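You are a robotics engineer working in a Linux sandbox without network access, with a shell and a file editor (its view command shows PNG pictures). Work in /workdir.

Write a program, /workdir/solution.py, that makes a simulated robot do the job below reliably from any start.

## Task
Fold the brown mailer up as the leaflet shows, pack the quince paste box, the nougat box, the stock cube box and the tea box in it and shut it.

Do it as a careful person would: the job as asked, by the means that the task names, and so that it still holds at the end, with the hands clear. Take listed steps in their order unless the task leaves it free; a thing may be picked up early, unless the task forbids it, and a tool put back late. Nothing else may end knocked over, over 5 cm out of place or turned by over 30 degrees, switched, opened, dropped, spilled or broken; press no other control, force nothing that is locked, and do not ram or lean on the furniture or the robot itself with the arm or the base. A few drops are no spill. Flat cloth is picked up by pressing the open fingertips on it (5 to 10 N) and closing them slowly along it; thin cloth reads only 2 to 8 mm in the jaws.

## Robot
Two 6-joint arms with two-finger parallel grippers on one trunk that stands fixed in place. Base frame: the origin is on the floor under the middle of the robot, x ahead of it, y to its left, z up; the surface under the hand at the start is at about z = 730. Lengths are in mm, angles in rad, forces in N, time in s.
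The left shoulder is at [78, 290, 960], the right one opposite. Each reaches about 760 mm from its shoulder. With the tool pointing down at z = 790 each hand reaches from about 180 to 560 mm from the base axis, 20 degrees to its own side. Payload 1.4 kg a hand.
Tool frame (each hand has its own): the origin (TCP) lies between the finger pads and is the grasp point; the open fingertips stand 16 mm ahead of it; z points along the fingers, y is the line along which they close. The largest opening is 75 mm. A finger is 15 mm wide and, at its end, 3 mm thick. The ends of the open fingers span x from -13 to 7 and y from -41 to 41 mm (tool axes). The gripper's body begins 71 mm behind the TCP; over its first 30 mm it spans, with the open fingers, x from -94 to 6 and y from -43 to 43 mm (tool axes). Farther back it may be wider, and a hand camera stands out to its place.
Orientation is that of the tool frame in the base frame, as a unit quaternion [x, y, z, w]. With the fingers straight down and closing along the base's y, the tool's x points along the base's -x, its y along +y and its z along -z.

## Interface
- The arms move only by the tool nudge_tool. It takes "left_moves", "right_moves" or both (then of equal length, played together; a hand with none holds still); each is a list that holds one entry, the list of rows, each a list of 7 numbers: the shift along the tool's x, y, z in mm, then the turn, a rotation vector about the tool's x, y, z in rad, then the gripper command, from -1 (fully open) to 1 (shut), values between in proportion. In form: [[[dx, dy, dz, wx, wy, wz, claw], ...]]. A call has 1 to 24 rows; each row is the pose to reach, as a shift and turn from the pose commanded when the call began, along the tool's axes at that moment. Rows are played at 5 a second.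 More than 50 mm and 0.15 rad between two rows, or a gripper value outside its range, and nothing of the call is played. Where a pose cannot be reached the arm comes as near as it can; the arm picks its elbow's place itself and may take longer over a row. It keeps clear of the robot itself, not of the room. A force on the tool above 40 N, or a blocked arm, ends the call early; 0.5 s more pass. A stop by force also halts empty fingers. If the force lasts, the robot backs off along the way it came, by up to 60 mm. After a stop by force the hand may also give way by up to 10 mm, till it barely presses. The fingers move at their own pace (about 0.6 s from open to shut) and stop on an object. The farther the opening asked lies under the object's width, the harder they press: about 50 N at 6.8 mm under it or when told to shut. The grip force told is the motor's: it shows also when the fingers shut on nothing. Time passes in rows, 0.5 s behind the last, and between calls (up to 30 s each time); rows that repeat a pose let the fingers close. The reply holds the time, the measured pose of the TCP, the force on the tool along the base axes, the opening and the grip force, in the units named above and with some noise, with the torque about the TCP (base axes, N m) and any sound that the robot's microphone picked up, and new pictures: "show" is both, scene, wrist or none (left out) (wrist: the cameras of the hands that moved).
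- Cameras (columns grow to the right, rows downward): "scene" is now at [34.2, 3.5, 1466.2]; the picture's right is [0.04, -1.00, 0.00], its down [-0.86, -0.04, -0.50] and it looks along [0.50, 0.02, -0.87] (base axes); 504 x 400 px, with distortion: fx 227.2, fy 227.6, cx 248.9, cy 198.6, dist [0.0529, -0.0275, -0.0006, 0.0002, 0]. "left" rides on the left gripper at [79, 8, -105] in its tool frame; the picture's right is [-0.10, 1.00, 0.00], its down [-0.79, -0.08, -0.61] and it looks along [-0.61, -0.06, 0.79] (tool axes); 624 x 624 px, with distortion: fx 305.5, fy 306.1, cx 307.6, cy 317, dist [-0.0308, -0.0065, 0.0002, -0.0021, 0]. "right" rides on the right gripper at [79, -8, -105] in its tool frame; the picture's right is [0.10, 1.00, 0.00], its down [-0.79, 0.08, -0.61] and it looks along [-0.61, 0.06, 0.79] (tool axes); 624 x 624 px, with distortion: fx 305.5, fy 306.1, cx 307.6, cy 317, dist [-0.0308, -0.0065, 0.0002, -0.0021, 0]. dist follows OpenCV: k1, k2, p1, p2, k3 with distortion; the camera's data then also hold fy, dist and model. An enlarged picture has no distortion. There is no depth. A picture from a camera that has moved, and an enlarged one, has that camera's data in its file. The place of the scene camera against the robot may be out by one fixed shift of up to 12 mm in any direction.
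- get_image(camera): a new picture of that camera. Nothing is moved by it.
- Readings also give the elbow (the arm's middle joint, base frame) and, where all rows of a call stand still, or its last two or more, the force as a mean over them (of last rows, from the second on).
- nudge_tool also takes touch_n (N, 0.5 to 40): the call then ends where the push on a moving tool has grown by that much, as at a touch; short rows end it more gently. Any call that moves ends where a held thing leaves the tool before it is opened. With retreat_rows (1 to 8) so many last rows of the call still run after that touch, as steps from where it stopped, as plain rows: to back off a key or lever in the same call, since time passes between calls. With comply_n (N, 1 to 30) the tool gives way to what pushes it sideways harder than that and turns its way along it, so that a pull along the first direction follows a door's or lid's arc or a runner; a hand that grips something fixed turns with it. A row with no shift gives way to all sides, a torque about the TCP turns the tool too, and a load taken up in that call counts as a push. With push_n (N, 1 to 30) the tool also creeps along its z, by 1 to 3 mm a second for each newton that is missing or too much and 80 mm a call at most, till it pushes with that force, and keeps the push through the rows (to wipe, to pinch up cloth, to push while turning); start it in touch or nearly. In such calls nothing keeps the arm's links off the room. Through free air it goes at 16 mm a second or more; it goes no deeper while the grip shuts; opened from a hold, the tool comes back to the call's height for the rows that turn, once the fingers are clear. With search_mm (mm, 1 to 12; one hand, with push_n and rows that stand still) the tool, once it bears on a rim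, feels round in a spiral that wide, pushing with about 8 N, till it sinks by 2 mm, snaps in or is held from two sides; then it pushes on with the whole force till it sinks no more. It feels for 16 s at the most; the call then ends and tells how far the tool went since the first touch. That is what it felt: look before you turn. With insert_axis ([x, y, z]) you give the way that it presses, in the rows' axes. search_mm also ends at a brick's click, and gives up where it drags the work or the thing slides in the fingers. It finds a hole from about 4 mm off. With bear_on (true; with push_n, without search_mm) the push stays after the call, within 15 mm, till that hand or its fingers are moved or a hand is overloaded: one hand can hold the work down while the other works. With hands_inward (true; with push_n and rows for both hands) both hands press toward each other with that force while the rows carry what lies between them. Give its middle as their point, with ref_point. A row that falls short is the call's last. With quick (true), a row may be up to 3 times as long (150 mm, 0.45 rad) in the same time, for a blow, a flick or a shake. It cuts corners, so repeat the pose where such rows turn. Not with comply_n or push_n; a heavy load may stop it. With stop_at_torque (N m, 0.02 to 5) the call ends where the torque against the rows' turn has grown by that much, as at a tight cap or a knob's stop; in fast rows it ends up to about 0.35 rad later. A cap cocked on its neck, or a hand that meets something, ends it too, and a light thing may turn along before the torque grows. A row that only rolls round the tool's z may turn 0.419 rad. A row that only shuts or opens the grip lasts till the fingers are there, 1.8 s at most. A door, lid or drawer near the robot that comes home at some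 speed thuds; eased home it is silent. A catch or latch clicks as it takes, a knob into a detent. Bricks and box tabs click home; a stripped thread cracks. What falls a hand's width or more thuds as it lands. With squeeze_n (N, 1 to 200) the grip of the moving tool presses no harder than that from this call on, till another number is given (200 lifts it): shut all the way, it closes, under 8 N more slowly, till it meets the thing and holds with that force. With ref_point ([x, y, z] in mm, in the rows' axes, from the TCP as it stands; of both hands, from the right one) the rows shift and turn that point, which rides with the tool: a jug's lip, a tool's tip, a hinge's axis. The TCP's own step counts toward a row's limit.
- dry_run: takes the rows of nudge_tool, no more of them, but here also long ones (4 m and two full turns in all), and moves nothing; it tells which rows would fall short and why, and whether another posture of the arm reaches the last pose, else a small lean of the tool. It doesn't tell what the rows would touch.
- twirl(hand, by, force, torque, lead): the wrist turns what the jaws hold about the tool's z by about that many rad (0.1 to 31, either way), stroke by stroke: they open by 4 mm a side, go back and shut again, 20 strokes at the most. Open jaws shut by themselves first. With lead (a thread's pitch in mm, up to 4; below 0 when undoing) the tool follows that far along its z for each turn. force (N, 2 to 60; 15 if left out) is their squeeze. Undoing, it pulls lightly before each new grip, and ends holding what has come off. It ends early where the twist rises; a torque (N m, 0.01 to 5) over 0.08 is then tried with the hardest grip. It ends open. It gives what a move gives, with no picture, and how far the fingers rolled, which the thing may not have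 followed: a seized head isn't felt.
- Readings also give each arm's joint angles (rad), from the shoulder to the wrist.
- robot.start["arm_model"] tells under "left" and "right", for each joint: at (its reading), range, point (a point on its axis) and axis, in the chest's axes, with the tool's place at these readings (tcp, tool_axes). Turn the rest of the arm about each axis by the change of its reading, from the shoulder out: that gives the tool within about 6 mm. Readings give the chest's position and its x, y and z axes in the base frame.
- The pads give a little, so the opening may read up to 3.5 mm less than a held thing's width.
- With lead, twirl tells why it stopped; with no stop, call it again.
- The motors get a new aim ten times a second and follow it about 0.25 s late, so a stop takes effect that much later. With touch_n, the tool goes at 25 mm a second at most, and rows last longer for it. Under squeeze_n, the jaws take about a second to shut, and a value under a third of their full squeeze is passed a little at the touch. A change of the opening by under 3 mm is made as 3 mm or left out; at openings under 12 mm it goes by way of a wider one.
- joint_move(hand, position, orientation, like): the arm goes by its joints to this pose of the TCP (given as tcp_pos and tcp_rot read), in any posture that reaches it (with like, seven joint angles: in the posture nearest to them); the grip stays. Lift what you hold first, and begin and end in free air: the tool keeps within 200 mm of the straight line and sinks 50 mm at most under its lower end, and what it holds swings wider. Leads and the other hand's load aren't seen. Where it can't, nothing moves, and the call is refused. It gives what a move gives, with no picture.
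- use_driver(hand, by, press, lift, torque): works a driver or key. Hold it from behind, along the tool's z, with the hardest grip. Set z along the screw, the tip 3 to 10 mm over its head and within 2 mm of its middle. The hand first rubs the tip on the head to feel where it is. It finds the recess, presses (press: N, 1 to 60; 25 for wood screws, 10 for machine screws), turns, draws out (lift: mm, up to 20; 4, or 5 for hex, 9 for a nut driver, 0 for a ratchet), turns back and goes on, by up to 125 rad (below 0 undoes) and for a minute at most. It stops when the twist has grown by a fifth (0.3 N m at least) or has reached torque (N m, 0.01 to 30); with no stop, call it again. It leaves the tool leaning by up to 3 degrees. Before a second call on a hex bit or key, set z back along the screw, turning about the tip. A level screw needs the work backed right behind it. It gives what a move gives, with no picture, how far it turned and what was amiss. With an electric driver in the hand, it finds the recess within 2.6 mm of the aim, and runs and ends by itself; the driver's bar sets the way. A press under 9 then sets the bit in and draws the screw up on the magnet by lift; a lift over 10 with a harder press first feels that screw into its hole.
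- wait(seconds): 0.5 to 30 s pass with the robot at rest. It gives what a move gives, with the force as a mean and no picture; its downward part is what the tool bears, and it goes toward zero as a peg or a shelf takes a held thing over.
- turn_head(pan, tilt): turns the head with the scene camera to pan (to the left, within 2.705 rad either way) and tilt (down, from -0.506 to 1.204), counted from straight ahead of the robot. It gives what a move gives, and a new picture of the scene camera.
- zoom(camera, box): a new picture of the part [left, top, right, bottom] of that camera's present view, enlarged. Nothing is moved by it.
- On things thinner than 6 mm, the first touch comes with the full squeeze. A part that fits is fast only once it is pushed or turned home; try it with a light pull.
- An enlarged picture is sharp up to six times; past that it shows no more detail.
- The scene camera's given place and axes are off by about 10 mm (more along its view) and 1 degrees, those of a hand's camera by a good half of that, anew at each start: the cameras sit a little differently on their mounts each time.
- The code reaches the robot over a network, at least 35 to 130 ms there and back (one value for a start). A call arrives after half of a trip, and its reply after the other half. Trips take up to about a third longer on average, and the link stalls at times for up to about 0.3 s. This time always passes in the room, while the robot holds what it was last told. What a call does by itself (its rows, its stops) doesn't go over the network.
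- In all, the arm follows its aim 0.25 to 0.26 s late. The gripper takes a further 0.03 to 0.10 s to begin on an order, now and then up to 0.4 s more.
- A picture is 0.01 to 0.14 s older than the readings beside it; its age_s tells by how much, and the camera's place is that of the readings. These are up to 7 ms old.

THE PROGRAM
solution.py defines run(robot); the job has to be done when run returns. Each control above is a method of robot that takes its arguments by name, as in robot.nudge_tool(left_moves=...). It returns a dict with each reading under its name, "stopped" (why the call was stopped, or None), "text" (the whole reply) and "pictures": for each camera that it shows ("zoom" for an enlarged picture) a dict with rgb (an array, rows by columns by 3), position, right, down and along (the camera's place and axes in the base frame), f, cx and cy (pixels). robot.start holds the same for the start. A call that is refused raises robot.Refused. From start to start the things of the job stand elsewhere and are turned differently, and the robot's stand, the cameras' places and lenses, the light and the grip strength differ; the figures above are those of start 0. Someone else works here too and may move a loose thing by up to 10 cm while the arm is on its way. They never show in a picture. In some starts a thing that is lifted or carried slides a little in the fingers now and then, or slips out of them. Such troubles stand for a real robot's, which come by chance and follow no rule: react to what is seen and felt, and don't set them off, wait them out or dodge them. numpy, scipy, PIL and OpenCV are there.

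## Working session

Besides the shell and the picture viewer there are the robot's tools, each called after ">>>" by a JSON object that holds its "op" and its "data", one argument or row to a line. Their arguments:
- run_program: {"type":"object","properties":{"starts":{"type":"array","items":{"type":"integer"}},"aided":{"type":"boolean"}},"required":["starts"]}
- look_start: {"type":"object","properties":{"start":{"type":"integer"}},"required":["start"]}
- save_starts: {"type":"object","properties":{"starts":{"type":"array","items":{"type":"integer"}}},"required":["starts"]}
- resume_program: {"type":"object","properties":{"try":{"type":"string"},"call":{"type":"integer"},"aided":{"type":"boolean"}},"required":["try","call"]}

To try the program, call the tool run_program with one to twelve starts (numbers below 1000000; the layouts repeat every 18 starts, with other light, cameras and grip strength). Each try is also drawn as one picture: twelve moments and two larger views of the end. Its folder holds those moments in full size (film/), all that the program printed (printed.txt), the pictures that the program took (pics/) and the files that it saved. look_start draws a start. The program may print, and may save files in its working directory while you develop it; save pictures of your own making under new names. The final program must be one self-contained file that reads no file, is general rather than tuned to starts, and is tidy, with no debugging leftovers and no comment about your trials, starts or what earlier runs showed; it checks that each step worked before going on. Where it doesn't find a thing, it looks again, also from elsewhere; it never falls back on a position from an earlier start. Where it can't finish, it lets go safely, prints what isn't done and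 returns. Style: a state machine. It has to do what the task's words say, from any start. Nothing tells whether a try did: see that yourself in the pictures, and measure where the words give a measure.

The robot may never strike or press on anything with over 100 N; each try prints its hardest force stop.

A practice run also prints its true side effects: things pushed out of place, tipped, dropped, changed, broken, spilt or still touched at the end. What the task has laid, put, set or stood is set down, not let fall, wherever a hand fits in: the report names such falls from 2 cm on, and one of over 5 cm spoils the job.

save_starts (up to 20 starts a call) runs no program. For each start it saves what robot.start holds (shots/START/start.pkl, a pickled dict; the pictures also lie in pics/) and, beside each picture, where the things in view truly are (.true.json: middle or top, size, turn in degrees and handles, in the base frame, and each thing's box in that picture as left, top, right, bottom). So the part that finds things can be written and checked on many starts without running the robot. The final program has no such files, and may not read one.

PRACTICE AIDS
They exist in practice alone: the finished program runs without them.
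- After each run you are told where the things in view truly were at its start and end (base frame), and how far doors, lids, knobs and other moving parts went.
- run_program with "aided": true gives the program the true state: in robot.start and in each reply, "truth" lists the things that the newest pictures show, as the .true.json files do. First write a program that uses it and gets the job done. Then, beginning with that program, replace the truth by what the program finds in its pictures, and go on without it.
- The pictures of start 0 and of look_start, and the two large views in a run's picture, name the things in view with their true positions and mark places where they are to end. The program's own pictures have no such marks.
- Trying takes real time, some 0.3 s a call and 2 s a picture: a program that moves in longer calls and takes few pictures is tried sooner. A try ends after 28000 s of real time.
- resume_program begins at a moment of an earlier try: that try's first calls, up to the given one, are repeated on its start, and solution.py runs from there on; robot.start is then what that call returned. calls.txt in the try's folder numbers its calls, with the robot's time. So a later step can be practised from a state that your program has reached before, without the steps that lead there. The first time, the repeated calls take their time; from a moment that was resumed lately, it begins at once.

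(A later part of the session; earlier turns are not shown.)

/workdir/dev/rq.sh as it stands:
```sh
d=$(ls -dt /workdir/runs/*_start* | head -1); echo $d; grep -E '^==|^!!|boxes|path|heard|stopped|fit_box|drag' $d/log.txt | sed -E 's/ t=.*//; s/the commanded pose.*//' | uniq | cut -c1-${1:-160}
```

```bash
cd /workdir/dev; sh rq.sh 130
```

```text
/workdir/runs/178_start215
== pack call 276
      boxes quince=[-41  -1  11]/0/90 tea=[26  6 11]/0/90
[279]   fit_box stock cube box (array([354.3, 523.5, 739. ]), 179.7) | true [346.0, 528.0, 739.0] 0.0 0
[280]   fit_box stock cube box (array([347.4, 524.5, 739. ]), 0.6) | true [346.0, 528.0, 739.0] 0.0 0
path drop at [-73.7 -50.8 104.2] [346.6  40.5 835.6] row 17 of 21
!! pack Trouble('injected drop') pack:2036,lay_in:2050,dropping:2529
      boxes quince=[-41  -1  11]/0/90 tea=[26  6 11]/0/90 stock=[-77 -59  67]/1/180
== recover call 284
== rescue call 293
[297]   fit_box stock cube box (array([345.8,  37.2, 797. ]), 115.8) | true [338.0, 40.0, 798.0] -64.0 1
== pack call 304
      boxes quince=[-41  -1  11]/0/90 tea=[26  6 11]/0/90
[307]   fit_box stock cube box (array([350.1, 433.4, 739. ]), -179.5) | true [342.0, 438.0, 739.0] 1.0 0
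[308]   fit_box stock cube box (array([345.9, 432.9, 739. ]), 0.6) | true [342.0, 438.0, 739.0] 1.0 0
      boxes quince=[-42  -1  11]/0/90 tea=[26  6 11]/0/90 stock=[ -3 -17  80]/0/180
      boxes quince=[-42  -1  11]/0/89 tea=[25  7 11]/0/90 stock=[ 0 22 30]/0/0
```

```bash
cd /workdir/dev; cat a_math.py b_arm.py c_rig.py
```

```text
import functools
import itertools
import math
import re
from collections import Counter, namedtuple

import cv2
import numpy as np
from scipy.ndimage import map_coordinates
from scipy.optimize import least_squares
from scipy.spatial.transform import Rotation

TABLE = 730.0
UP = np.array([0.0, 0.0, 1.0])
DOWN = np.diag([-1.0, 1.0, -1.0])
SIDE = {"left": 1, "right": -1}
OTHER = {"left": "right", "right": "left"}


class Trouble(Exception):
    """A step did not go as planned."""


# ---------------------------------------------------------------- geometry

def unit(v):
    v = np.asarray(v, float)
    return v / np.linalg.norm(v)


def rot(v):
    """Rotation matrix of a rotation vector."""
    return cv2.Rodrigues(np.array(v, float))[0]


def log(R):
    """Rotation vector of a rotation matrix."""
    w = np.array([R[2, 1] - R[1, 2], R[0, 2] - R[2, 0], R[1, 0] - R[0, 1]]) / 2
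    s, c = math.sqrt(w @ w), (R[0, 0] + R[1, 1] + R[2, 2] - 1) / 2
    if c < -0.9:
        return Rotation.from_matrix(R).as_rotvec()
    return w if s < 1e-9 else w * (math.atan2(s, c) / s)


def pose(R=None, p=(0, 0, 0)):
    T = np.eye(4)
    if R is not None:
        T[:3, :3] = R
    T[:3, 3] = p
    return T


def inv(T):
    return pose(T[:3, :3].T, -T[:3, :3].T @ T[:3, 3])


def carry(T, P):
    return np.asarray(P, float) @ T[:3, :3].T + T[:3, 3]


def twist(x):
    return pose(rot(x[3:]), x[:3])


def hinge(point, axis, angle):
    R = rot(axis * angle)
    return pose(R, point - R @ point)


def shifted(T, d):
    return pose(T[:3, :3], T[:3, 3] + d)


def blend(A, B, t):
    return pose(rot(log(B[:3, :3] @ A[:3, :3].T) * t) @ A[:3, :3], A[:3, 3] * (1 - t) + B[:3, 3] * t)


def gap(A, B):
    """Distance and angle between two poses."""
    return np.linalg.norm(A[:3, 3] - B[:3, 3]), np.linalg.norm(log(A[:3, :3].T @ B[:3, :3]))


def axes(z, x=None, y=None):
    """Orientation with this z axis and, as nearly as possible, this x or y axis."""
    z = unit(z)
    if x is None:
        x = np.cross(y, z)
    x = unit(x - z * np.dot(x, z))
    return np.c_[x, np.cross(z, x), z]


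def flat_pose(x, y, yaw, z):
    return pose(rot([0, 0, yaw]), (x, y, z))


def yaw_of(T):
    return math.atan2(T[1, 0], T[0, 0])


def wrap(a):
    return (a + math.pi) % (2 * math.pi) - math.pi


def cosd(a):
    return math.cos(math.radians(a))


def sind(a):
    return math.sin(math.radians(a))


# ---------------------------------------------------------------- one arm

JOINTS = [0, 1, 3, 4, 5, 6]
REST = np.array([0, 0, np.pi / 2, 0, np.pi / 2, 0])
BENT = 0.7                                          # with a straighter elbow the force reads false
WRIST = (-44, 0, -166)                              # in the tool's axes
LINK_MASS = np.array([0.15, 1.47, 0.98, 0.46, 0.35, 0.75])
LINK_CENTRE = np.array([[10, 0, 21], [20, 0, 173], [150, 0, 359], [325, 0, 411], [350, 0, 365], [430, 0, 361.0]])
FLEX = np.radians([0, 0.08, 0, 0.52, 0.9, 0])       # give of each joint under gravity, per N m
STIFFNESS = np.array([80, 80, 80, 10, 10, 10.0])    # of the motors, in N m per rad
FRICTION = np.radians([0.18, 0.55, 0.42, 0.32, 0.42, 0.3])   # how far each joint trails its aim
TRIM = np.array([0.02, 0.02, 0.02, 0.06, 0.06, 0.04])        # the most that is added to it for a shortfall


def read_pose(reply, hand):
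    return pose(Rotation.from_quat(reply[hand + "_tcp_rot"]).as_matrix(), reply[hand + "_tcp_pos"])


def camera_pose(picture):
    return pose(np.c_[unit(picture["right"]), unit(picture["down"]), unit(picture["along"])], picture["position"])


class Arm:
    """Kinematics of an arm as its motors read it, and as it truly is once calibrated."""

    def __init__(self, hand, start):
        self.hand, self.side = hand, SIDE[hand]
        model = start["arm_model"][hand]
        chest = pose(np.array(start["chest axes"]).T.round(), np.round(start["chest position"]))
        at = np.array(model["at"])[JOINTS]
        self.low, self.high = np.array(model["range"])[JOINTS].T
        self.points = carry(chest, np.array(model["point"])[JOINTS])
        self.axes = np.array([unit(a) for a in np.array(model["axis"])[JOINTS]])
        self.tip = chest @ pose(axes(model["tool_axes"][2], x=np.array(model["tool_axes"][0])), model["tcp"])
        links = self.links(2 * REST - at)
        self.points = np.array([carry(L, p) for L, p in zip(links, self.points)])
        self.axes = np.array([(L[:3, :3] @ a).round() for L, a in zip(links, self.axes)])
        self.tip = links[-1] @ self.tip
        self.tip[:3, :3] = self.tip[:3, :3].round()
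        self.root = pose(None, self.points[0])
        self.mount = inv(self.nominal(at)) @ camera_pose(start["pictures"][hand])
        self.set_errors(np.zeros(22))
        self.q = at                                 # the joints as wanted
        self.aim = read_pose(start, hand)           # the pose last commanded
        self.lead = np.zeros(6)                     # the way each joint last went, -1 to 1
        self.force = np.zeros(6)                    # the force and moment that the fingertips are to exert
        self.trim = np.zeros(6)                     # what is added to the joints' aims for a lasting shortfall
        self.sent = at                              # the joints last aimed at, friction aside
        self.opening = float(np.clip(start[hand + "_gripper_width"], 0, 75))
        self.cargo = np.zeros((0, 4))               # balls for a carried box, in the tool's axes

    def set_errors(self, x):
        self.errors = np.array(x)
        self.base = self.root @ twist(x[0:6]) @ inv(self.root)
        self.offset = np.r_[0, x[6:10], 0]
        self.flange = twist(x[10:16])
        self.lens = self.mount @ twist(x[16:22])

    def links(self, q):
        T, out = np.eye(4), []
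        for point, axis, angle in zip(self.points, self.axes, q - REST):
            T = T @ hinge(point, axis, angle)
            out.append(T)
        return out

    def nominal(self, q):
        return self.links(q)[-1] @ self.tip

    def sag(self, q):
        L = np.array(self.links(q))
        R, t = L[:, :3, :3], L[:, :3, 3]
        centre = np.einsum("nij,nj->ni", R, LINK_CENTRE + self.points[0]) + t
        point, axis = np.einsum("nij,nj->ni", R, self.points) + t, np.einsum("nij,nj->ni", R, self.axes)
        weight = LINK_MASS * 9.81e-3
        lever = np.cumsum((centre * weight[:, None])[::-1], 0)[::-1] - point * np.cumsum(weight[::-1])[::-1, None]
        return FLEX * (axis[:, 1] * lever[:, 0] - axis[:, 0] * lever[:, 1])

    def tool(self, q=None):
        q = self.q if q is None else q
        return self.base @ self.nominal(q + self.offset + self.sag(q)) @ self.flange

    def jacobian(self, L, at):
        axis = np.einsum("nij,nj->ni", L[:, :3, :3], self.axes)
        point = np.einsum("nij,nj->ni", L[:, :3, :3], self.points) + L[:, :3, 3]
        return np.cross(axis, at - point).T, axis.T

    def strain(self, q, force):
        """How far the joints have to be aimed past q for the fingertips to exert this force (N) and moment (N mm)."""
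        if not force.any():
            return np.zeros(6)
        L = np.array(self.links(q))
        return np.vstack(self.jacobian(L, carry(L[-1] @ self.tip, (0, 0, 16)))).T @ force / 1000 / STIFFNESS

    def descend(self, goal, q, steps=40):
        """Joints that bring the nominal chain to the goal, and the miss in mm."""
        scale = np.array([1, 1, 1, 200, 200, 200.0])
        for _ in range(steps):
            L = np.array(self.links(q))
            T = L[-1] @ self.tip
            miss = np.r_[goal[:3, 3] - T[:3, 3], log(goal[:3, :3] @ T[:3, :3].T)] * scale
            if np.abs(miss).max() < 0.02:
                break
            J = np.vstack(self.jacobian(L, T[:3, 3])) * scale[:, None]
            step = np.linalg.solve(J.T @ J + 20 * np.eye(6), J.T @ miss)
            q = np.clip(q + step * min(1, 0.4 / np.abs(step).max()), self.low + 0.03, self.high - 0.03)
        return q, np.linalg.norm(miss)

    def solve(self, T, q=None):
        """Joint readings at which the tool truly has the pose T, and the miss in mm."""
        goal = inv(self.base) @ T @ inv(self.flange)
        if q is None:
            wrist = carry(goal, WRIST) - self.points[0]
            turn = -self.side * math.atan2(wrist[1], wrist[0])
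            q = np.array([turn, 0.6, 1.5, 0.6, 1.57, 0])
            q[5] = min(np.linspace(-1.8, 1.8, 5), key=lambda r: gap(self.nominal(np.r_[q[:5], r]), goal)[1])
        else:
            q = q + self.offset
        bent, miss = self.descend(goal, q)
        q = bent - self.offset - self.sag(bent - self.offset)
        return q, miss + 200 * np.abs(q - np.clip(q, self.low + 0.02, self.high - 0.02)).sum()

    def joints_for(self, T, q=None):
        """Joint readings for the pose T; at a joint's limit, the tool leans by a few degrees to keep its place."""
        def misses(q):
            step = inv(T) @ self.tool(q)
            return np.r_[step[:3, 3], 40 * log(step[:3, :3])]

        q, miss = self.solve(T, q)
        if miss > 1:
            limits = self.low + 0.04 - self.offset.clip(max=0), self.high - 0.04 - self.offset.clip(min=0)
            q = least_squares(misses, q.clip(*limits), bounds=limits, max_nfev=30).x
            if np.linalg.norm(misses(q)) > 3:
                raise Trouble(f"the {self.hand} hand cannot reach {T[:3, 3].round()}")
        return q

    def balls(self, q, opening):
        """Balls (x, y, z, radius) that stand for the hand, its camera, the wrist and the forearm."""
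        L = [self.base @ T for T in self.links(q + self.offset)]
        tool, w = L[5] @ self.tip @ self.flange, opening / 2
        finger = [(0, 1, 12, 5), (-6, 3, 0, 10), (-14, 6, -18, 14), (-10, 12, -45, 17), (-45, 12, -45, 17), (-78, 13, -56, 16)]
        hand = [(x, s * (y + w), z, r) for x, y, z, r in finger for s in (1, -1)]
        hand += [(x, y, -76, 20) for x in (-10, -44, -78) for y in (-29, 0, 29)]
        hand += [(-44, 0, z, 33) for z in (-105, -135, -170)] + [(x, 0, -105, 8) for x in (5, 25, 45, 62)]
        hand = np.r_[hand, [(79, 8 * self.side, -105, 18)], self.cargo]
        elbow, wrist, knuckle = carry(L[2], self.points[2]), carry(L[2], self.points[3]), self.points[4]
        rest = [(*carry(L[3], knuckle + UP * h), 38) for h in (0, 28)] + [(*wrist, 48)]
        rest += [(*carry(L[3], knuckle + (-40, 0, -10)), 38)] + [(*(wrist + (elbow - wrist) * t), 48) for t in (0.25, 0.5, 0.75)]
        return np.r_[np.c_[carry(tool, hand[:, :3]), hand[:, 3]], rest]

    def body_room(self, q, opening):
        """Clearance from the plate that carries the arms, in truth and as the robot reckons it from its readings."""
        balls = self.balls(q, opening)
        read = carry(self.nominal(q) @ inv(self.tool(q)), balls[:, :3])
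        outside = [np.c_[P[:, 0] - 160, np.abs(P[:, 2] - 842) - 12].clip(0) for P in (balls, read)]
        return (np.linalg.norm(outside, axis=2) - balls[:, 3] + [[0], [5]]).min()

    def drift(self):
        """How far the wrist lies from where it is read, in a working posture."""
        q = self.solve(pose(DOWN, (380, 100 * self.side, 800)))[0]
        return carry(self.tool(q), WRIST) - carry(self.nominal(q), WRIST)

    def read_joints(self, reply):
        """The joints in a reply, refined by the more finely given poses of the tool and its camera."""
        q = np.array(reply[self.hand + "_joint angles"])[JOINTS]
        T = self.nominal(q)
        T[:3, 3] = reply[self.hand + "_tcp_pos"]
        picture = reply.get("pictures", {}).get(self.hand)
        if picture:
            T[:3, :3] = camera_pose(picture)[:3, :3] @ self.mount[:3, :3].T
        return self.descend(T, q, 3)[0]


# ---------------------------------------------------------------- both arms

def room_between(a, b):
    return (np.linalg.norm(a[:, None, :3] - b[None, :, :3], axis=2) - a[:, None, 3] - b[None, :, 3]).min()


def wrench(force):
    """A force, with or without a moment, as six numbers."""
    return np.r_[force, np.zeros(6 - len(force))]


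def row_of(start, aim, opening):
    step = inv(start) @ aim
    return [*step[:3, 3].tolist(), *log(step[:3, :3]).tolist(), 1 - opening / 37.5]


class Frame:
    """Axes in which tool poses and forces are given; with side -1 they are mirrored from right to left."""

    def __init__(self, origin=np.eye(4), side=1):
        self.origin, self.side = origin @ np.diag([side, 1, 1, 1.0]), side

    def pose(self, T):
        return self.origin @ T @ np.diag([1, self.side, 1, 1.0])

    def load(self, force):
        R, force = self.origin[:3, :3], wrench(force)
        return np.r_[R @ force[:3], self.side * R @ force[3:]]


class Track:
    """A motion of one hand under construction: rows of joint readings, finger opening and fingertip force."""

    def __init__(self, arm, frame=Frame()):
        self.arm, self.frame, self.rows = arm, frame, []
        self.q, self.opening, self.force = arm.q, arm.opening, arm.force

    def add(self, q, opening=None, force=None):
        self.q = q
        self.opening = self.opening if opening is None else opening
        self.force = self.force if force is None else force
        self.rows.append((self.q, self.opening, self.force))
        return self

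    def hold(self, rows=1, opening=None):
        for _ in range(rows):
            self.add(self.q, opening)
        return self

    def press(self, force, rows=3):
        """Changes the force evenly, staying in place."""
        for f in np.linspace(self.force, self.frame.load(force), rows + 1)[1:]:
            self.add(self.q, force=f)
        return self

    def line(self, *poses, step=30.0, turn=0.11, opening=None, force=None):
        """Straight lines through the poses; the opening and the force change evenly along the first one."""
        for B in map(self.frame.pose, poses):
            A, first = self.arm.tool(self.q), np.r_[self.opening, self.force]
            last = np.r_[self.opening if opening is None else opening, self.force if force is None else self.frame.load(force)]
            distance, angle = gap(A, B)
            n = max(1, math.ceil(max(distance / step, angle / turn) - 1e-3))
            for i in range(1, n + 1):
                now = first + (last - first) * i / n
                self.add(self.arm.joints_for(blend(A, B, i / n), self.q), now[0], now[1:])
        return self

    def swing(self, goal, opening=None):
        """A move joint by joint to these joint readings."""
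        first = self.q
        tools = [self.arm.nominal(first + (goal - first) * t) for t in np.linspace(0, 1, 9)]
        pace = max(max(d / 38, a / 0.115) for d, a in (gap(A, B) for A, B in zip(tools, tools[1:])))
        n = max(1, math.ceil(8 * max(pace, np.abs(goal - first).max() / 8 / 0.2)))
        for i in range(1, n + 1):
            self.add(first + (goal - first) * i / n, opening)
        return self


class Rig:
    """Sends tracks to the robot, making up for joint friction, and takes pictures."""

    def __init__(self, robot):
        self.robot, self.reply, self.clicks = robot, robot.start, 0
        self.arms = {hand: Arm(hand, robot.start) for hand in SIDE}
        self.scene = {k: v for k, v in robot.start["pictures"]["scene"].items() if k != "rgb"}
        self.size = robot.start["pictures"]["scene"]["rgb"].shape[1::-1]
        self.eye, self.white = camera_pose(self.scene), {}      # the table's tint in each hand's camera

    def track(self, hand, frame=Frame()):
        return Track(self.arms[hand], frame)

    def play(self, *tracks, show=None, carrying=False, **options):
        """Plays the tracks together; raises Trouble where a call is stopped or falls short.

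        Card that gives way between the fingers stops a call like a dropped thing, a crease that snaps stops it like a
        blow, and a single row may be out of reach; a few times over, the rows then go on."""
        tracks = [t for t in tracks if t.rows]
        sent = {hand: arm.aim for hand, arm in self.arms.items()}
        rows, patience = self.aims(tracks), 8
        while rows:
            part = self.in_steps(sent, rows)
            moves = {hand + "_moves": [[row_of(sent[hand], *row[hand]) for row, _ in part]] for hand in rows[0]}
            rows = rows[part[-1][1]:]
            self.reply = self.listen(self.robot.nudge_tool(**moves, **options, show=show if show and not rows else "none"))
            options = {}
            sent.update({hand: aim for hand, (aim, _) in part[-1][0].items()})
            why = self.reply["stopped"] or "".join(re.findall("out of reach.*", self.reply["text"]))
            if not why:
                continue
            self.anchor(*SIDE)
            row, costs = re.search(r"row (\d+)", why), {"out of reach": 3} if carrying else {"out of reach": 2, "held thing": 1, "force": 4}
            patience -= next((cost for word, cost in costs.items() if word in why and row), 9)
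            if patience < 0:
                self.take_over()
                raise Trouble("a move was cut short: " + why)
            sent = {hand: read_pose(self.reply, hand) for hand in SIDE}
            played = [row for row, _ in part]
            nearest = np.argmin([max(gap(sent[hand], aim)[0] for hand, (aim, _) in row.items()) for row in played[:int(row.group(1))]])
            first = nearest if "force" in why else min(int(row.group(1)), len(played) - 1)
            still = {hand: (arm.aim, arm.opening) for hand, arm in self.arms.items()}
            rows = [{**still, **row} for row in played[first:] + rows]
        return self.reply

    @staticmethod
    def in_steps(sent, rows):
        """The first rows cut into steps that a row may take, each with the number of rows done by it."""
        part, before = [], sent
        for done, row in enumerate(rows):
            n = math.ceil(max(max(d / 48, a / 0.143, 1) for d, a in (gap(before[hand], row[hand][0]) for hand in row)))
            part += [({hand: (blend(before[hand], aim, j / n), w) for hand, (aim, w) in row.items()}, done + (j == n))
                     for j in range(1, n + 1)]
            before = {hand: aim for hand, (aim, _) in row.items()}
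        return part[:24]

    @staticmethod
    def aims(tracks):
        """Row by row, the pose and opening to command for each hand."""
        rows = []
        for i in range(max((len(t.rows) for t in tracks), default=0)):
            for track in tracks:
                arm = track.arm
                arm.q, arm.opening, arm.force = track.rows[min(i, len(track.rows) - 1)]
                q = arm.q + arm.strain(arm.q, arm.force) + arm.trim
                arm.lead = np.clip(arm.lead + (q - arm.sent) / (0.5 * FRICTION), -1, 1)
                arm.sent, arm.aim = q, arm.nominal(q + FRICTION * arm.lead)
            rows.append({t.arm.hand: (t.arm.aim, t.arm.opening) for t in tracks})
        return rows

    def listen(self, reply):
        self.clicks += sum(line.count("click") for line in reply["text"].split("\n") if line.startswith("heard"))
        return reply

    def rest(self, seconds):
        self.reply = self.listen(self.robot.wait(seconds=seconds))

    def anchor(self, *hands):
        """Commands the poses last read: rows count from the pose commanded, which is not told at the start or after a stop."""
        for hand in hands:
            try:
                self.listen(self.robot.joint_move(hand=hand, position=self.reply[hand + "_tcp_pos"],
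                                                  orientation=self.reply[hand + "_tcp_rot"], like=self.reply[hand + "_joint angles"]))
            except self.robot.Refused:
                pass

    def take_over(self):
        """Goes on from where the arms read to be."""
        for arm in self.arms.values():
            arm.q, arm.aim = arm.read_joints(self.reply), read_pose(self.reply, arm.hand)
            arm.sent, arm.lead, arm.force, arm.trim = arm.q, np.zeros(6), np.zeros(6), np.zeros(6)

    def correct(self, hand, gain=0.7):
        """From the next row on, aims the joints past their goals by a share of what they last fell short."""
        arm = self.arms[hand]
        arm.trim = np.clip(arm.trim + gain * (arm.q - arm.read_joints(self.reply)), -TRIM, TRIM)

    def where(self, hand):
        """The true pose of the tool by the last readings."""
        arm = self.arms[hand]
        return arm.tool(arm.read_joints(self.reply))

    def width(self, hand):
        return self.reply[hand + "_gripper_width"]

    def squeezes(self, hand):
        return self.reply[hand + "_finger_force"] > 10

    def lag(self, hand):
        """How far the tool is from where it is wanted."""
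        return self.where(hand)[:3, 3] - self.arms[hand].tool()[:3, 3]

    def look(self, points, margin=20.0):
        """An enlarged scene picture that holds these points."""
        corners = np.concatenate([np.reshape(points, (-1, 3)) + d for d in np.r_[np.eye(3), -np.eye(3)] * margin])
        xy = project(self.scene, self.eye, corners)
        size = np.array(self.size, float)
        half = size / 2 * np.clip((np.ptp(xy, axis=0) / size).max(), 1 / 6, 1)
        middle = np.clip((xy.min(0) + xy.max(0)) / 2, half, size - half)
        box = np.r_[middle - half, middle + half].round().astype(int).tolist()
        balls = np.concatenate([arm.balls(arm.q, arm.opening) for arm in self.arms.values()])
        return View(self.robot.zoom(camera="scene", box=box)["pictures"]["zoom"], self.eye, balls)

    def hand_view(self, hand):
        """The picture of that hand's camera in the last reply."""
        arm = self.arms[hand]
        view = View(self.reply["pictures"][hand], self.where(hand) @ arm.lens, white=self.white.get(hand))
        view.joints = arm.read_joints(self.reply)
        return view
```

```bash
cd /workdir/dev; cat d_view.py e_blank.py e_room.py f_cal.py g_table.py
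```

```text
# ---------------------------------------------------------------- pictures

TINTS = {"card": (0.20, 0.305), "quince paste box": (0.56, 0.07), "nougat box": (-0.19, -0.26),
         "stock cube box": (0.18, 1.0), "tea box": (-0.29, 0.29)}   # log red/green, log green/blue against the table


def project(lens, camera, P):
    X = (np.asarray(P, float) - camera[:3, 3]) @ camera[:3, :3]
    z = np.maximum(X[..., 2], 5)
    x, y = X[..., 0] / z, X[..., 1] / z
    if lens.get("dist") is not None:
        k1, k2, p1, p2, k3 = lens["dist"]
        r = np.minimum(x * x + y * y, 2.5)
        g = 1 + r * (k1 + r * (k2 + r * k3))
        x, y = x * g + 2 * p1 * x * y + p2 * (r + 2 * x * x), y * g + p1 * (r + 2 * y * y) + 2 * p2 * x * y
    return np.stack([x * lens["f"] + lens["cx"], y * lens.get("fy", lens["f"]) + lens["cy"]], -1)


def sample(image, xy):
    return map_coordinates(image, [xy[..., 1], xy[..., 0]], order=1, mode="nearest")


class View:
    """A picture with the true pose of its camera."""

    def __init__(self, picture, camera, balls=np.zeros((0, 4)), white=None):
        self.lens = {k: picture[k] for k in ("f", "fy", "cx", "cy", "dist") if k in picture}
        self.rgb, self.camera, self.balls = picture["rgb"], camera, balls
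        self.height, self.width = self.rgb.shape[:2]
        smooth = cv2.GaussianBlur(self.rgb.astype("f4"), (0, 0), 0.7)
        self.grey, self.warmth = smooth.mean(2), smooth[..., 0] - smooth[..., 2]
        logs = np.log(smooth + 4)
        self.chroma = logs[..., :2] - logs[..., 1:]
        self.white = white

    def project(self, P, camera=None):
        return project(self.lens, self.camera if camera is None else camera, P)

    def inside(self, xy, border=3):
        x, y = xy[..., 0], xy[..., 1]
        return (x > border) & (x < self.width - 1 - border) & (y > border) & (y < self.height - 1 - border)

    def in_sight(self, P):
        """Which of the points are neither behind an arm or the arms' plate nor seen close beside them."""
        eye = self.camera[:3, 3]
        rays, to = P - eye, self.balls[:, :3] - eye
        rays /= np.linalg.norm(rays, axis=1)[:, None]
        past_plate = (eye[0] + rays[:, 0] * (854 - eye[2]) / rays[:, 2] > 180) | (eye[0] > 180)
        return ((to * to).sum(1) - (rays @ to.T) ** 2 > (self.balls[:, 3] + 5) ** 2).all(1) & past_plate

    def balance(self):
        """The tint of the table: that of the least warm of the not too dark pixels round the picture's middle."""
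        if self.white is None:
            around = self.grey > 0.6 * np.median(self.grey)
            around[self.height // 5:-self.height // 5, self.width // 5:-self.width // 5] = False
            chroma = self.chroma[::3, ::3][around[::3, ::3]]
            chroma = chroma[chroma.sum(1) < np.percentile(chroma.sum(1), 18) + 0.22]
            self.white = np.median(chroma, 0)
        return self.white

    def likeness(self, name):
        """Per pixel, 1 for the tint of this thing and 0 for colourless or other tints."""
        tint, chroma = np.array(TINTS[name], "f4"), self.chroma - self.balance()
        size = np.linalg.norm(tint)
        along = chroma @ tint / size ** 2
        across = np.abs(chroma[..., 0] * tint[1] - chroma[..., 1] * tint[0]) / size
        if name == "card":
            fits = np.clip((2.1 - along) / 0.3, 0, 1) * np.clip((0.144 - across) / 0.05, 0, 1)
        else:
            fits = np.clip((0.1 + 0.15 * size * along - across) / 0.05, 0, 1)
        return (np.clip((along - 0.35) / 0.3, 0, 1) * fits).astype("f4")

    def from_above(self, image, x, y, z, yaw=0.0):
        """The image laid on a level plane; rows follow x and columns y, both turned by yaw."""
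        X, Y = np.meshgrid(x, y, indexing="ij")
        xy = self.project(np.stack([X, Y, np.full(X.shape, z)], -1) @ rot([0, 0, yaw]).T).astype("f4")
        return cv2.remap(image, xy[..., 0], xy[..., 1], cv2.INTER_LINEAR)


# ---------------------------------------------------------------- the mailer

HALF = 1.4                                          # half the thickness of the card


def mirror(points, u=1, v=1):
    return [(a * u, b * v) for a, b in points]


def make_panels():
    """name: (parent, point on the crease, crease axis, outline), with u to the right and v toward the lid.

    The crease between base and back wall stays on the table, and the angles of both are counted from the table."""
    ear = [(95, 59.5), (143.5, 59.5), (147.2, 63.2), (147.2, 95.2), (122.3, 109.3), (95, 110.8)]
    wing = [(87.5, 116.5), (95.5, 117.8), (103.3, 121.5), (109.8, 126.8), (119.5, 137.4), (127.5, 149),
            (135.2, 163.6), (135.2, 200.5), (87.5, 216.8)]
    tuck = [(82.5, 223.3), (82.5, 253), (81.2, 260.5), (75.2, 269), (68.4, 273), (60, 274.6)]
    front = [(95, -56.5), (95, -112.9), (10.8, -112.9), (8.8, -106.8), (4, -102.5)]
    outer = [(98.2, 56.5), (104, 57.9), (155.4, 57.9)]
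    top = [(155.4, 53.6), (162.2, 53.6)]
    inner = [(162.2, 53.6), (217, 50.6), (217, 40.3), (219.9, 38), (219.9, 20.5), (217, 18.3)]
    panels = {
        "base": (None, (0, 56.5), (-1, 0), [(-98.2, -56.5), (98.2, -56.5), (98.2, 56.5), (-98.2, 56.5)]),
        "front": ("base", (0, -56.5), (-1, 0), front + mirror(front, -1)[::-1]),
        "back": (None, (0, 56.5), (1, 0), [(-95, 56.5), (95, 56.5), (95, 113.8), (-95, 113.8)]),
        "lid": ("back", (0, 113.8), (1, 0), [(-87.5, 113.8), (87.5, 113.8), (87.5, 223.3), (-87.5, 223.3)]),
        "tuck": ("lid", (0, 223.3), (1, 0), tuck + mirror(tuck, -1)[::-1])}
    for hand, side in SIDE.items():
        s = -side
        panels[hand + " front ear"] = ("front", (95 * s, 0), (0, -s), mirror(ear, s, -1))
        panels[hand + " back ear"] = ("back", (95 * s, 0), (0, -s), mirror(ear, s))
        panels[hand + " wing"] = ("lid", (87.1 * s, 0), (0, -s), mirror(wing, s))
        parent = "base"
        for name, half in ((" outer", outer), (" top", top), (" inner", inner)):
            panels[hand + name] = (parent, (half[0][0] * s, 0), (0, -s), mirror(half, s) + mirror(half, s, -1)[::-1])
            parent = hand + name
    return panels


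PANELS = make_panels()


def panel_poses(base, angles):
    """For each panel, the transform from the flat blank to the room; angles in degrees."""
    poses, base = {}, shifted(base, -113 * sind(min(angles.get("base", 0), 0)) * UP)      # tipped forward, it rests on its front
    for name, (parent, point, axis, _) in PANELS.items():
        poses[name] = poses.get(parent, base)
        if angles.get(name):
            poses[name] = poses[name] @ hinge(np.r_[point, 0.0], np.r_[axis, 0.0], math.radians(angles[name]))
    return poses


def make_edges():
    """Points along the edges of both faces of all panels: the panel's number, the point and the edge's direction."""
    found = []
    for k, (_, _, _, outline) in enumerate(PANELS.values()):
        for a, b in zip(np.array(outline, float), np.roll(outline, -1, 0)):
            length = np.linalg.norm(b - a)
            t, count = (b - a) / length, int(length / 4) * (length >= 5)
            found += [(k, *a + t * (1.5 + (i + 0.5) / count * (length - 3)), w, *t, 0) for i in range(count) for w in (HALF, -HALF)]
    found = np.array(found)
    return found[:, 0].astype(int), found[:, 1:4], found[:, 4:]


EDGE_PANEL, EDGE_POINT, EDGE_WAY = make_edges()
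BLANK_MIDDLE = np.array([0.0, 60.0])


def edge_points(poses, chosen=slice(None), along=0.0):
    T = np.array(list(poses.values()))[EDGE_PANEL[chosen]]
    return np.einsum("nij,nj->ni", T[:, :3, :3], EDGE_POINT[chosen] + along * EDGE_WAY[chosen]) + T[:, :3, 3]


def draw_mailer(view, camera, poses):
    """Where the mailer would show in the picture: a mask of twice the picture's size."""
    mask = np.zeros((2 * view.height, 2 * view.width), "u1")
    for name, T in poses.items():
        outline = np.array(PANELS[name][3], float)
        faces = [view.project(carry(T, np.c_[outline, np.full(len(outline), w)]), camera) for w in (HALF, -HALF)]
        a, b = [((2 * face + 0.5).clip(-4000, 4000) * 8).round().astype("i4") for face in faces]
        for shape in [a, b, *np.stack([a, b, np.roll(b, 1, 0), np.roll(a, 1, 0)], 1)]:
            cv2.fillPoly(mask, [shape], 1, shift=3)
    return mask


def covered(mask, xy):
    x, y = np.moveaxis((2 * xy + 0.5).round().astype(int), -1, 0)
    return mask[y.clip(0, len(mask) - 1), x.clip(0, mask.shape[1] - 1)] > 0


def expected_rim(view, camera, poses):
    """The edge points that should stand out against the room: their numbers, pixels and outward directions."""
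    P = edge_points(poses)
    at = view.project(P, camera)
    t = view.project(edge_points(poses, along=1.0), camera) - at
    n = np.c_[t[:, 1], -t[:, 0]] / (np.linalg.norm(t, axis=1)[:, None] + 1e-9)
    mask = draw_mailer(view, camera, poses)
    n[covered(mask, at + 4 * n)] *= -1
    good = ~np.any([covered(mask, at + d * n) for d in (1.2, 3, 6, 9)], 0) & covered(mask, at - 3 * n)
    twin = np.arange(len(at)) ^ 1
    good &= ~(good[twin] & (((at[twin] - at) * n).sum(1) > 0))
    good &= view.inside(at) & ((P - camera[:3, 3]) @ camera[:3, 2] > 20) & view.in_sight(P)
    return np.flatnonzero(good), at[good], n[good]


def find_rim(view, camera, poses, reach):
    """Where the mailer's rim shows within reach pixels of its expected place, and how many points were looked for."""
    chosen, at, n = expected_rim(view, camera, poses)
    s = np.arange(-reach - 3, reach + 3.01, 0.5)
    profile = sample(view.warmth, at[:, None] + s[None, :, None] * n[:, None])
    fall, s = profile[:, :-4] - profile[:, 4:], s[2:-2]
    k = np.argmax((fall * (1 - 0.3 * (s / (reach + 2)) ** 2))[:, 4:-4], 1) + 4
    i, around = np.arange(len(at)), np.arange(-4, 5)
    weight = np.clip(fall[i[:, None], k[:, None] + around] - 0.4 * fall[i, k][:, None], 1e-6, None)
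    edge = at + (s[k] + (weight * around * 0.5).sum(1) / weight.sum(1))[:, None] * n
    card, beside = sample(view.grey, edge - 3 * n), sample(view.grey, edge + 3 * n)
    good = view.inside(edge) & (fall[i, k] > 0.1 * card + 3) & (beside > 0.55 * card)
    return (chosen[good], edge[good], n[good]), len(chosen)


def rim_misses(view, camera, poses, rim):
    chosen, edge, n = rim
    return ((view.project(edge_points(poses, chosen), camera) - edge) * n).sum(1)


def fit_rim(view, model, spread, reaches):
    """Fits model(x) -> (camera, panel poses) to the rim, x being expected within spread of zero.

    Gives x, the rim found and its share of the rim looked for."""
    x = np.zeros(len(spread))
    for reach in reaches:
        rim, wanted = find_rim(view, *model(x), reach)
        if len(rim[0]) < 25:
            return x, tuple(part[:0] for part in rim), 0.0
        x = least_squares(lambda x: np.r_[rim_misses(view, *model(x), rim), x / spread * reach / 8], x,
                          loss="cauchy", f_scale=reach / 6, x_scale=spread, max_nfev=12).x
    good = np.abs(rim_misses(view, *model(x), rim)) < 1.2
    return x, tuple(part[good] for part in rim), good.sum() / wanted


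def blank_mask(points_per_mm, centre, size, yaw=0.0):
    """The flat blank turned by yaw about a point of it that lies mid-picture; rows follow x."""
    mask = np.zeros((size, size), "u1")
    for _, _, _, outline in PANELS.values():
        xy = (np.array(outline) - centre) @ rot([0, 0, yaw])[:2, :2].T * points_per_mm + size // 2
        cv2.fillPoly(mask, [xy[:, ::-1].round().astype("i4")], 1)
    return mask


def spot_blank(view):
    """The rough pose of the flat blank, searched for over the whole table, and how well it matches."""
    x, y = np.arange(-200, 1100, 5.0), np.arange(-900, 900, 5.0)
    card = view.from_above(view.likeness("card"), x, y, TABLE + 2 * HALF)
    best = (-1e9,)
    for yaw in np.radians(np.arange(0, 360, 4)):
        mask = blank_mask(0.2, BLANK_MIDDLE, 111, yaw)
        pattern = (2.0 * mask - cv2.dilate(mask, np.ones((11, 11), "u1"))).astype("f4")
        _, score, _, (j, i) = cv2.minMaxLoc(cv2.matchTemplate(card, pattern, cv2.TM_CCORR))
        best = max(best, (score / mask.sum(), x[i + 55], y[j + 55], yaw))
    return flat_pose(*best[1:], TABLE + HALF) @ pose(None, (*-BLANK_MIDDLE, 0)), best[0]


def moved(base, x):
    return base @ flat_pose(*x, 0)


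def fit_mailer(view, base, angles, loose=(), reaches=(14, 8, 4, 3)):
    """The exact pose of the mailer near this one, with the angles of the loose panels, and the share of its rim seen."""
    limits = {"back": (-5, 92), "lid": (-20, 180) if "tuck" in loose else (-5, 5)}

    def state(x):
        found = {name: np.clip(angles.get(name, 0) + d, *limits.get(name, (-180, 180))) for name, d in zip(loose, x[3:])}
        return moved(base, x[:3]), {**angles, **found}

    x, _, share = fit_rim(view, lambda x: (view.camera, panel_poses(*state(x))), np.r_[30, 30, 0.2, [10] * len(loose)], reaches)
    return *state(x), share


def spot_mailer(view, base, angles):
    """The rough pose of the partly folded mailer within about 130 mm and 40 degrees of this one."""
    card = cv2.resize(view.likeness("card"), None, fx=0.25, fy=0.25, interpolation=cv2.INTER_AREA)
    for turns, reach in ((np.arange(-40, 41, 8), 130), (np.arange(-8, 9, 2), 30)):
        middle = edge_points(panel_poses(base, angles)).mean(0)
        scale = (view.project(middle + np.eye(3)[:2]) - view.project(middle)).T / 4      # pixels per mm along x and y
        border, best = int(reach * np.abs(scale).max()) + 1, (-np.inf,)
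        padded = cv2.copyMakeBorder(card, *[border] * 4, cv2.BORDER_CONSTANT, value=0)
        for turn in turns:
            turned = hinge(middle, UP, math.radians(turn)) @ base
            mask = draw_mailer(view, view.camera, panel_poses(turned, angles)).astype("f4")
            mask = cv2.resize(mask, card.shape[::-1], interpolation=cv2.INTER_AREA)
            pattern = 2 * mask - cv2.dilate(mask, np.ones((9, 9), "u1"))
            _, score, _, at = cv2.minMaxLoc(cv2.matchTemplate(padded, pattern, cv2.TM_CCORR))
            best = max(best, (score / (mask.sum() + 1), turn, at, turned), key=lambda found: found[0])
        base = shifted(best[3], np.r_[np.linalg.solve(scale, np.subtract(best[2], border)), 0])
    return base


def agreement(view, base, angles):
    """How well the mailer in this shape covers the card in the picture, from 0 to 1."""
    mask, card = draw_mailer(view, view.camera, panel_poses(base, angles))[::2, ::2], view.likeness("card")
    return 2 * (mask * card).sum() / (mask.sum() + card.sum() + 1)


def best_fit(view, starts, loose):
    """Of the fits from these poses and shapes of the mailer, the one that agrees best with the picture."""
    fits = [fit_mailer(view, base, angles, loose) for base, angles in starts]
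    return max(fits, key=lambda fit: agreement(view, *fit[:2]) + 0.2 * fit[2])


def room_to_panels(balls, poses):
    """The clearance of the balls from the mailer."""
    room = np.inf
    for name, T in poses.items():
        P, a = carry(inv(T), balls[:, :3]), np.array(PANELS[name][3], float)
        edge, to = np.roll(a, -1, 0) - a, P[:, None, :2] - a
        along = np.clip((to * edge).sum(2) / (edge * edge).sum(1), 0, 1)
        beside = np.linalg.norm(to - along[..., None] * edge, axis=2).min(1)
        turn = edge[:, 0] * to[..., 1] - edge[:, 1] * to[..., 0]
        crossing = ((to[..., 1] >= 0) != (to[..., 1] >= edge[:, 1])) & (turn * edge[:, 1] > 0)
        beside[crossing.sum(1) % 2 == 1] = 0
        room = min(room, (np.hypot(beside, P[:, 2]) - balls[:, 3]).min() - HALF)
    return room


def corners(base, angles):
    """The corners of all panels."""
    return np.concatenate([carry(T, [(u, v, 0) for u, v in PANELS[name][3]]) for name, T in panel_poses(base, angles).items()])


def standing(x, y, turn):
    """The pose of the mailer with its base at x, y and its lid turned from straight ahead by so many degrees."""
    return flat_pose(x, y, math.radians(turn - 90), TABLE + HALF)


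# ---------------------------------------------------------------- calibration on the flat blank

ERROR_SPREAD = np.r_[15, 15, 8, np.radians([0.7, 1.2, 1.2]), np.radians([1.5, 1.5, 3, 1.5]),
                     2, 2, 2, np.radians([0.7, 0.7, 2.5]), 5, 5, 9, np.radians([0.5, 0.5, 0.5])]
OPEN_TIPS = np.array([[5.0, -38.8, 16.0], [5.0, 38.8, 16.0]])


def settle_eye(view, base):
    """The scene camera's pose and the blank's that agree with the picture and with the table's height."""
    spread = np.r_[8, 8, 14, np.radians([0.8, 0.8, 0.8]), 60, 60, 0.5]
    x, _, share = fit_rim(view, lambda x: (view.camera @ twist(x[:6]), panel_poses(moved(base, x[6:]), {})), spread, (16, 10, 6, 4, 3, 3))
    return view.camera @ twist(x[:6]), moved(base, x[6:]), share


def find_tips(arm, views):
    """The pixels of the two open fingertips, which stay dark in all of a hand's pictures."""
    brightest = np.max([v.grey for v in views], 0)
    tips = []
    for guess in project(views[0].lens, arm.mount, OPEN_TIPS):
        x, y = (guess - 50).round().astype(int)
        window = cv2.resize(brightest[y:y + 140, x:x + 100], None, fx=4, fy=4, interpolation=cv2.INTER_CUBIC)
        dark = np.percentile(window, 3)
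        _, labels, stats, _ = cv2.connectedComponentsWithStats((window < dark + 0.35 * (np.median(window) - dark)).astype("u1"))
        rows, columns = np.nonzero(labels == 1 + np.argmax(stats[1:, cv2.CC_STAT_AREA]))
        top = rows < rows.min() + 8
        tips.append(np.array([x, y]) + (np.array([columns[top].mean(), rows.min()]) + 0.5) / 4 - 0.5)
    return np.array(tips)


def calibrate(arm, views):
    """Fits the arm's errors to hand pictures of the flat blank; each view has its joints and the blank's pose."""
    tips, used = find_tips(arm, views), []

    def misses(x):
        arm.set_errors(x)
        parts = [rim_misses(v, arm.tool(v.joints) @ arm.lens, v.poses, v.rim) * 6 / math.sqrt(len(v.rim[0])) for v in used]
        tip_miss = project(views[0].lens, arm.lens, OPEN_TIPS) - tips
        return np.concatenate([*parts, tip_miss.ravel() * 3, x / ERROR_SPREAD])

    spread = np.r_[15, 15, 15, 0.06, 0.06, 0.06]
    for _ in range(2):
        for view in views:
            if view in used:
                continue
            camera = arm.tool(view.joints) @ arm.lens
            reaches = (20, 12, 8, 4, 3) if len(used) > 1 else (50, 35, 25, 15, 8, 4, 3)
            view.rim = fit_rim(view, lambda x: (camera @ twist(x), view.poses), spread, reaches)[1]
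            if len(view.rim[0]) > 90:
                used.append(view)
                arm.set_errors(least_squares(misses, arm.errors, x_scale=ERROR_SPREAD, max_nfev=6).x)
    worst = max((np.std(rim_misses(v, arm.tool(v.joints) @ arm.lens, v.poses, v.rim)) for v in used), default=9)
    return len(used), worst



# ---------------------------------------------------------------- the table

HIDDEN = 215.0                                      # the robot's own plate hides the table up to here


class Table:
    """The table's near and side edges as far as they show, and the foot of the leaflet that stands on it."""

    def __init__(self, view):
        x, y = np.arange(100, 900, 4.0), np.arange(-800, 800, 4.0)
        light = cv2.GaussianBlur(np.log(view.grey + 10), (0, 0), 0.5)
        coloured = np.max([view.likeness(name) for name in BOXES], 0)
        best = (-1,)
        for yaw in np.radians(np.arange(-15, 15.1, 0.5)):
            plan = view.from_above(light, x, y, TABLE, yaw)
            outward, sideways = np.gradient(plan)
            across = (outward < -0.022)[:, np.abs(y) < 480].mean(1)         # the floor is brighter than the table
            along = (np.abs(sideways) > 0.022)[(x > 420) & (x < 800)].mean(0)
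            score = across[x < 380].max() + along[y > 440].max() + along[y < -440].max()
            best = max(best, (score, yaw, across, along, plan), key=lambda found: found[0])
        _, yaw, across, along, plan = best
        self.turn = rot([0, 0, yaw])[:2, :2]
        self.near = x[(x < 380) & (across > 0.45)].max(initial=HIDDEN)
        self.left = y[(y > 440) & (along > 0.45)].min(initial=y[-1])
        self.right = y[(y < -440) & (along > 0.45)].max(initial=y[0])
        level = np.median(plan[(x > 400) & (x < 620)][:, np.abs(y) < 480][:, ::2])
        card, other = (view.from_above(mask, x, y, TABLE, yaw) for mask in (view.likeness("card"), coloured))
        things = cv2.dilate((other > 0.5).astype("u1"), np.ones((9, 9))) | (card > 0.6)
        bright = (plan > level + 0.22) & (things == 0) & (x > 450)[:, None] & (y < self.left - 40) & (y > self.right + 40)
        bright = cv2.morphologyEx(bright.astype("u1"), cv2.MORPH_OPEN, np.ones((1, 7))) > 0
        self.foot = np.c_[x[bright.argmax(0)], y][bright.any(0)] @ self.turn.T

    def within(self, points):
        """How far the points all lie inside the table's edges."""
        x, y = (np.reshape(points, (-1, np.shape(points)[-1]))[:, :2] @ self.turn).T
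        return min(x.min() - self.near, self.left - y.max(), y.min() - self.right)

    def before_leaflet(self, points, radius=0.0):
        """How far the points, or balls about them, all keep in front of the leaflet, which leans back."""
        points = np.reshape(points, (-1, np.shape(points)[-1]))
        lean = 0.3 * (points[:, 2] - TABLE).clip(0, 250)
        to = self.foot - (points[:, :2] - lean[:, None] * (1, 0))[:, None]
        behind = np.where(np.abs(to[..., 1]) < 4, to[..., 0], np.abs(to[..., 1]))
        return (np.where(to[..., 0] > 0, np.linalg.norm(to, axis=2), behind).min(1, initial=500) - radius).min()
```

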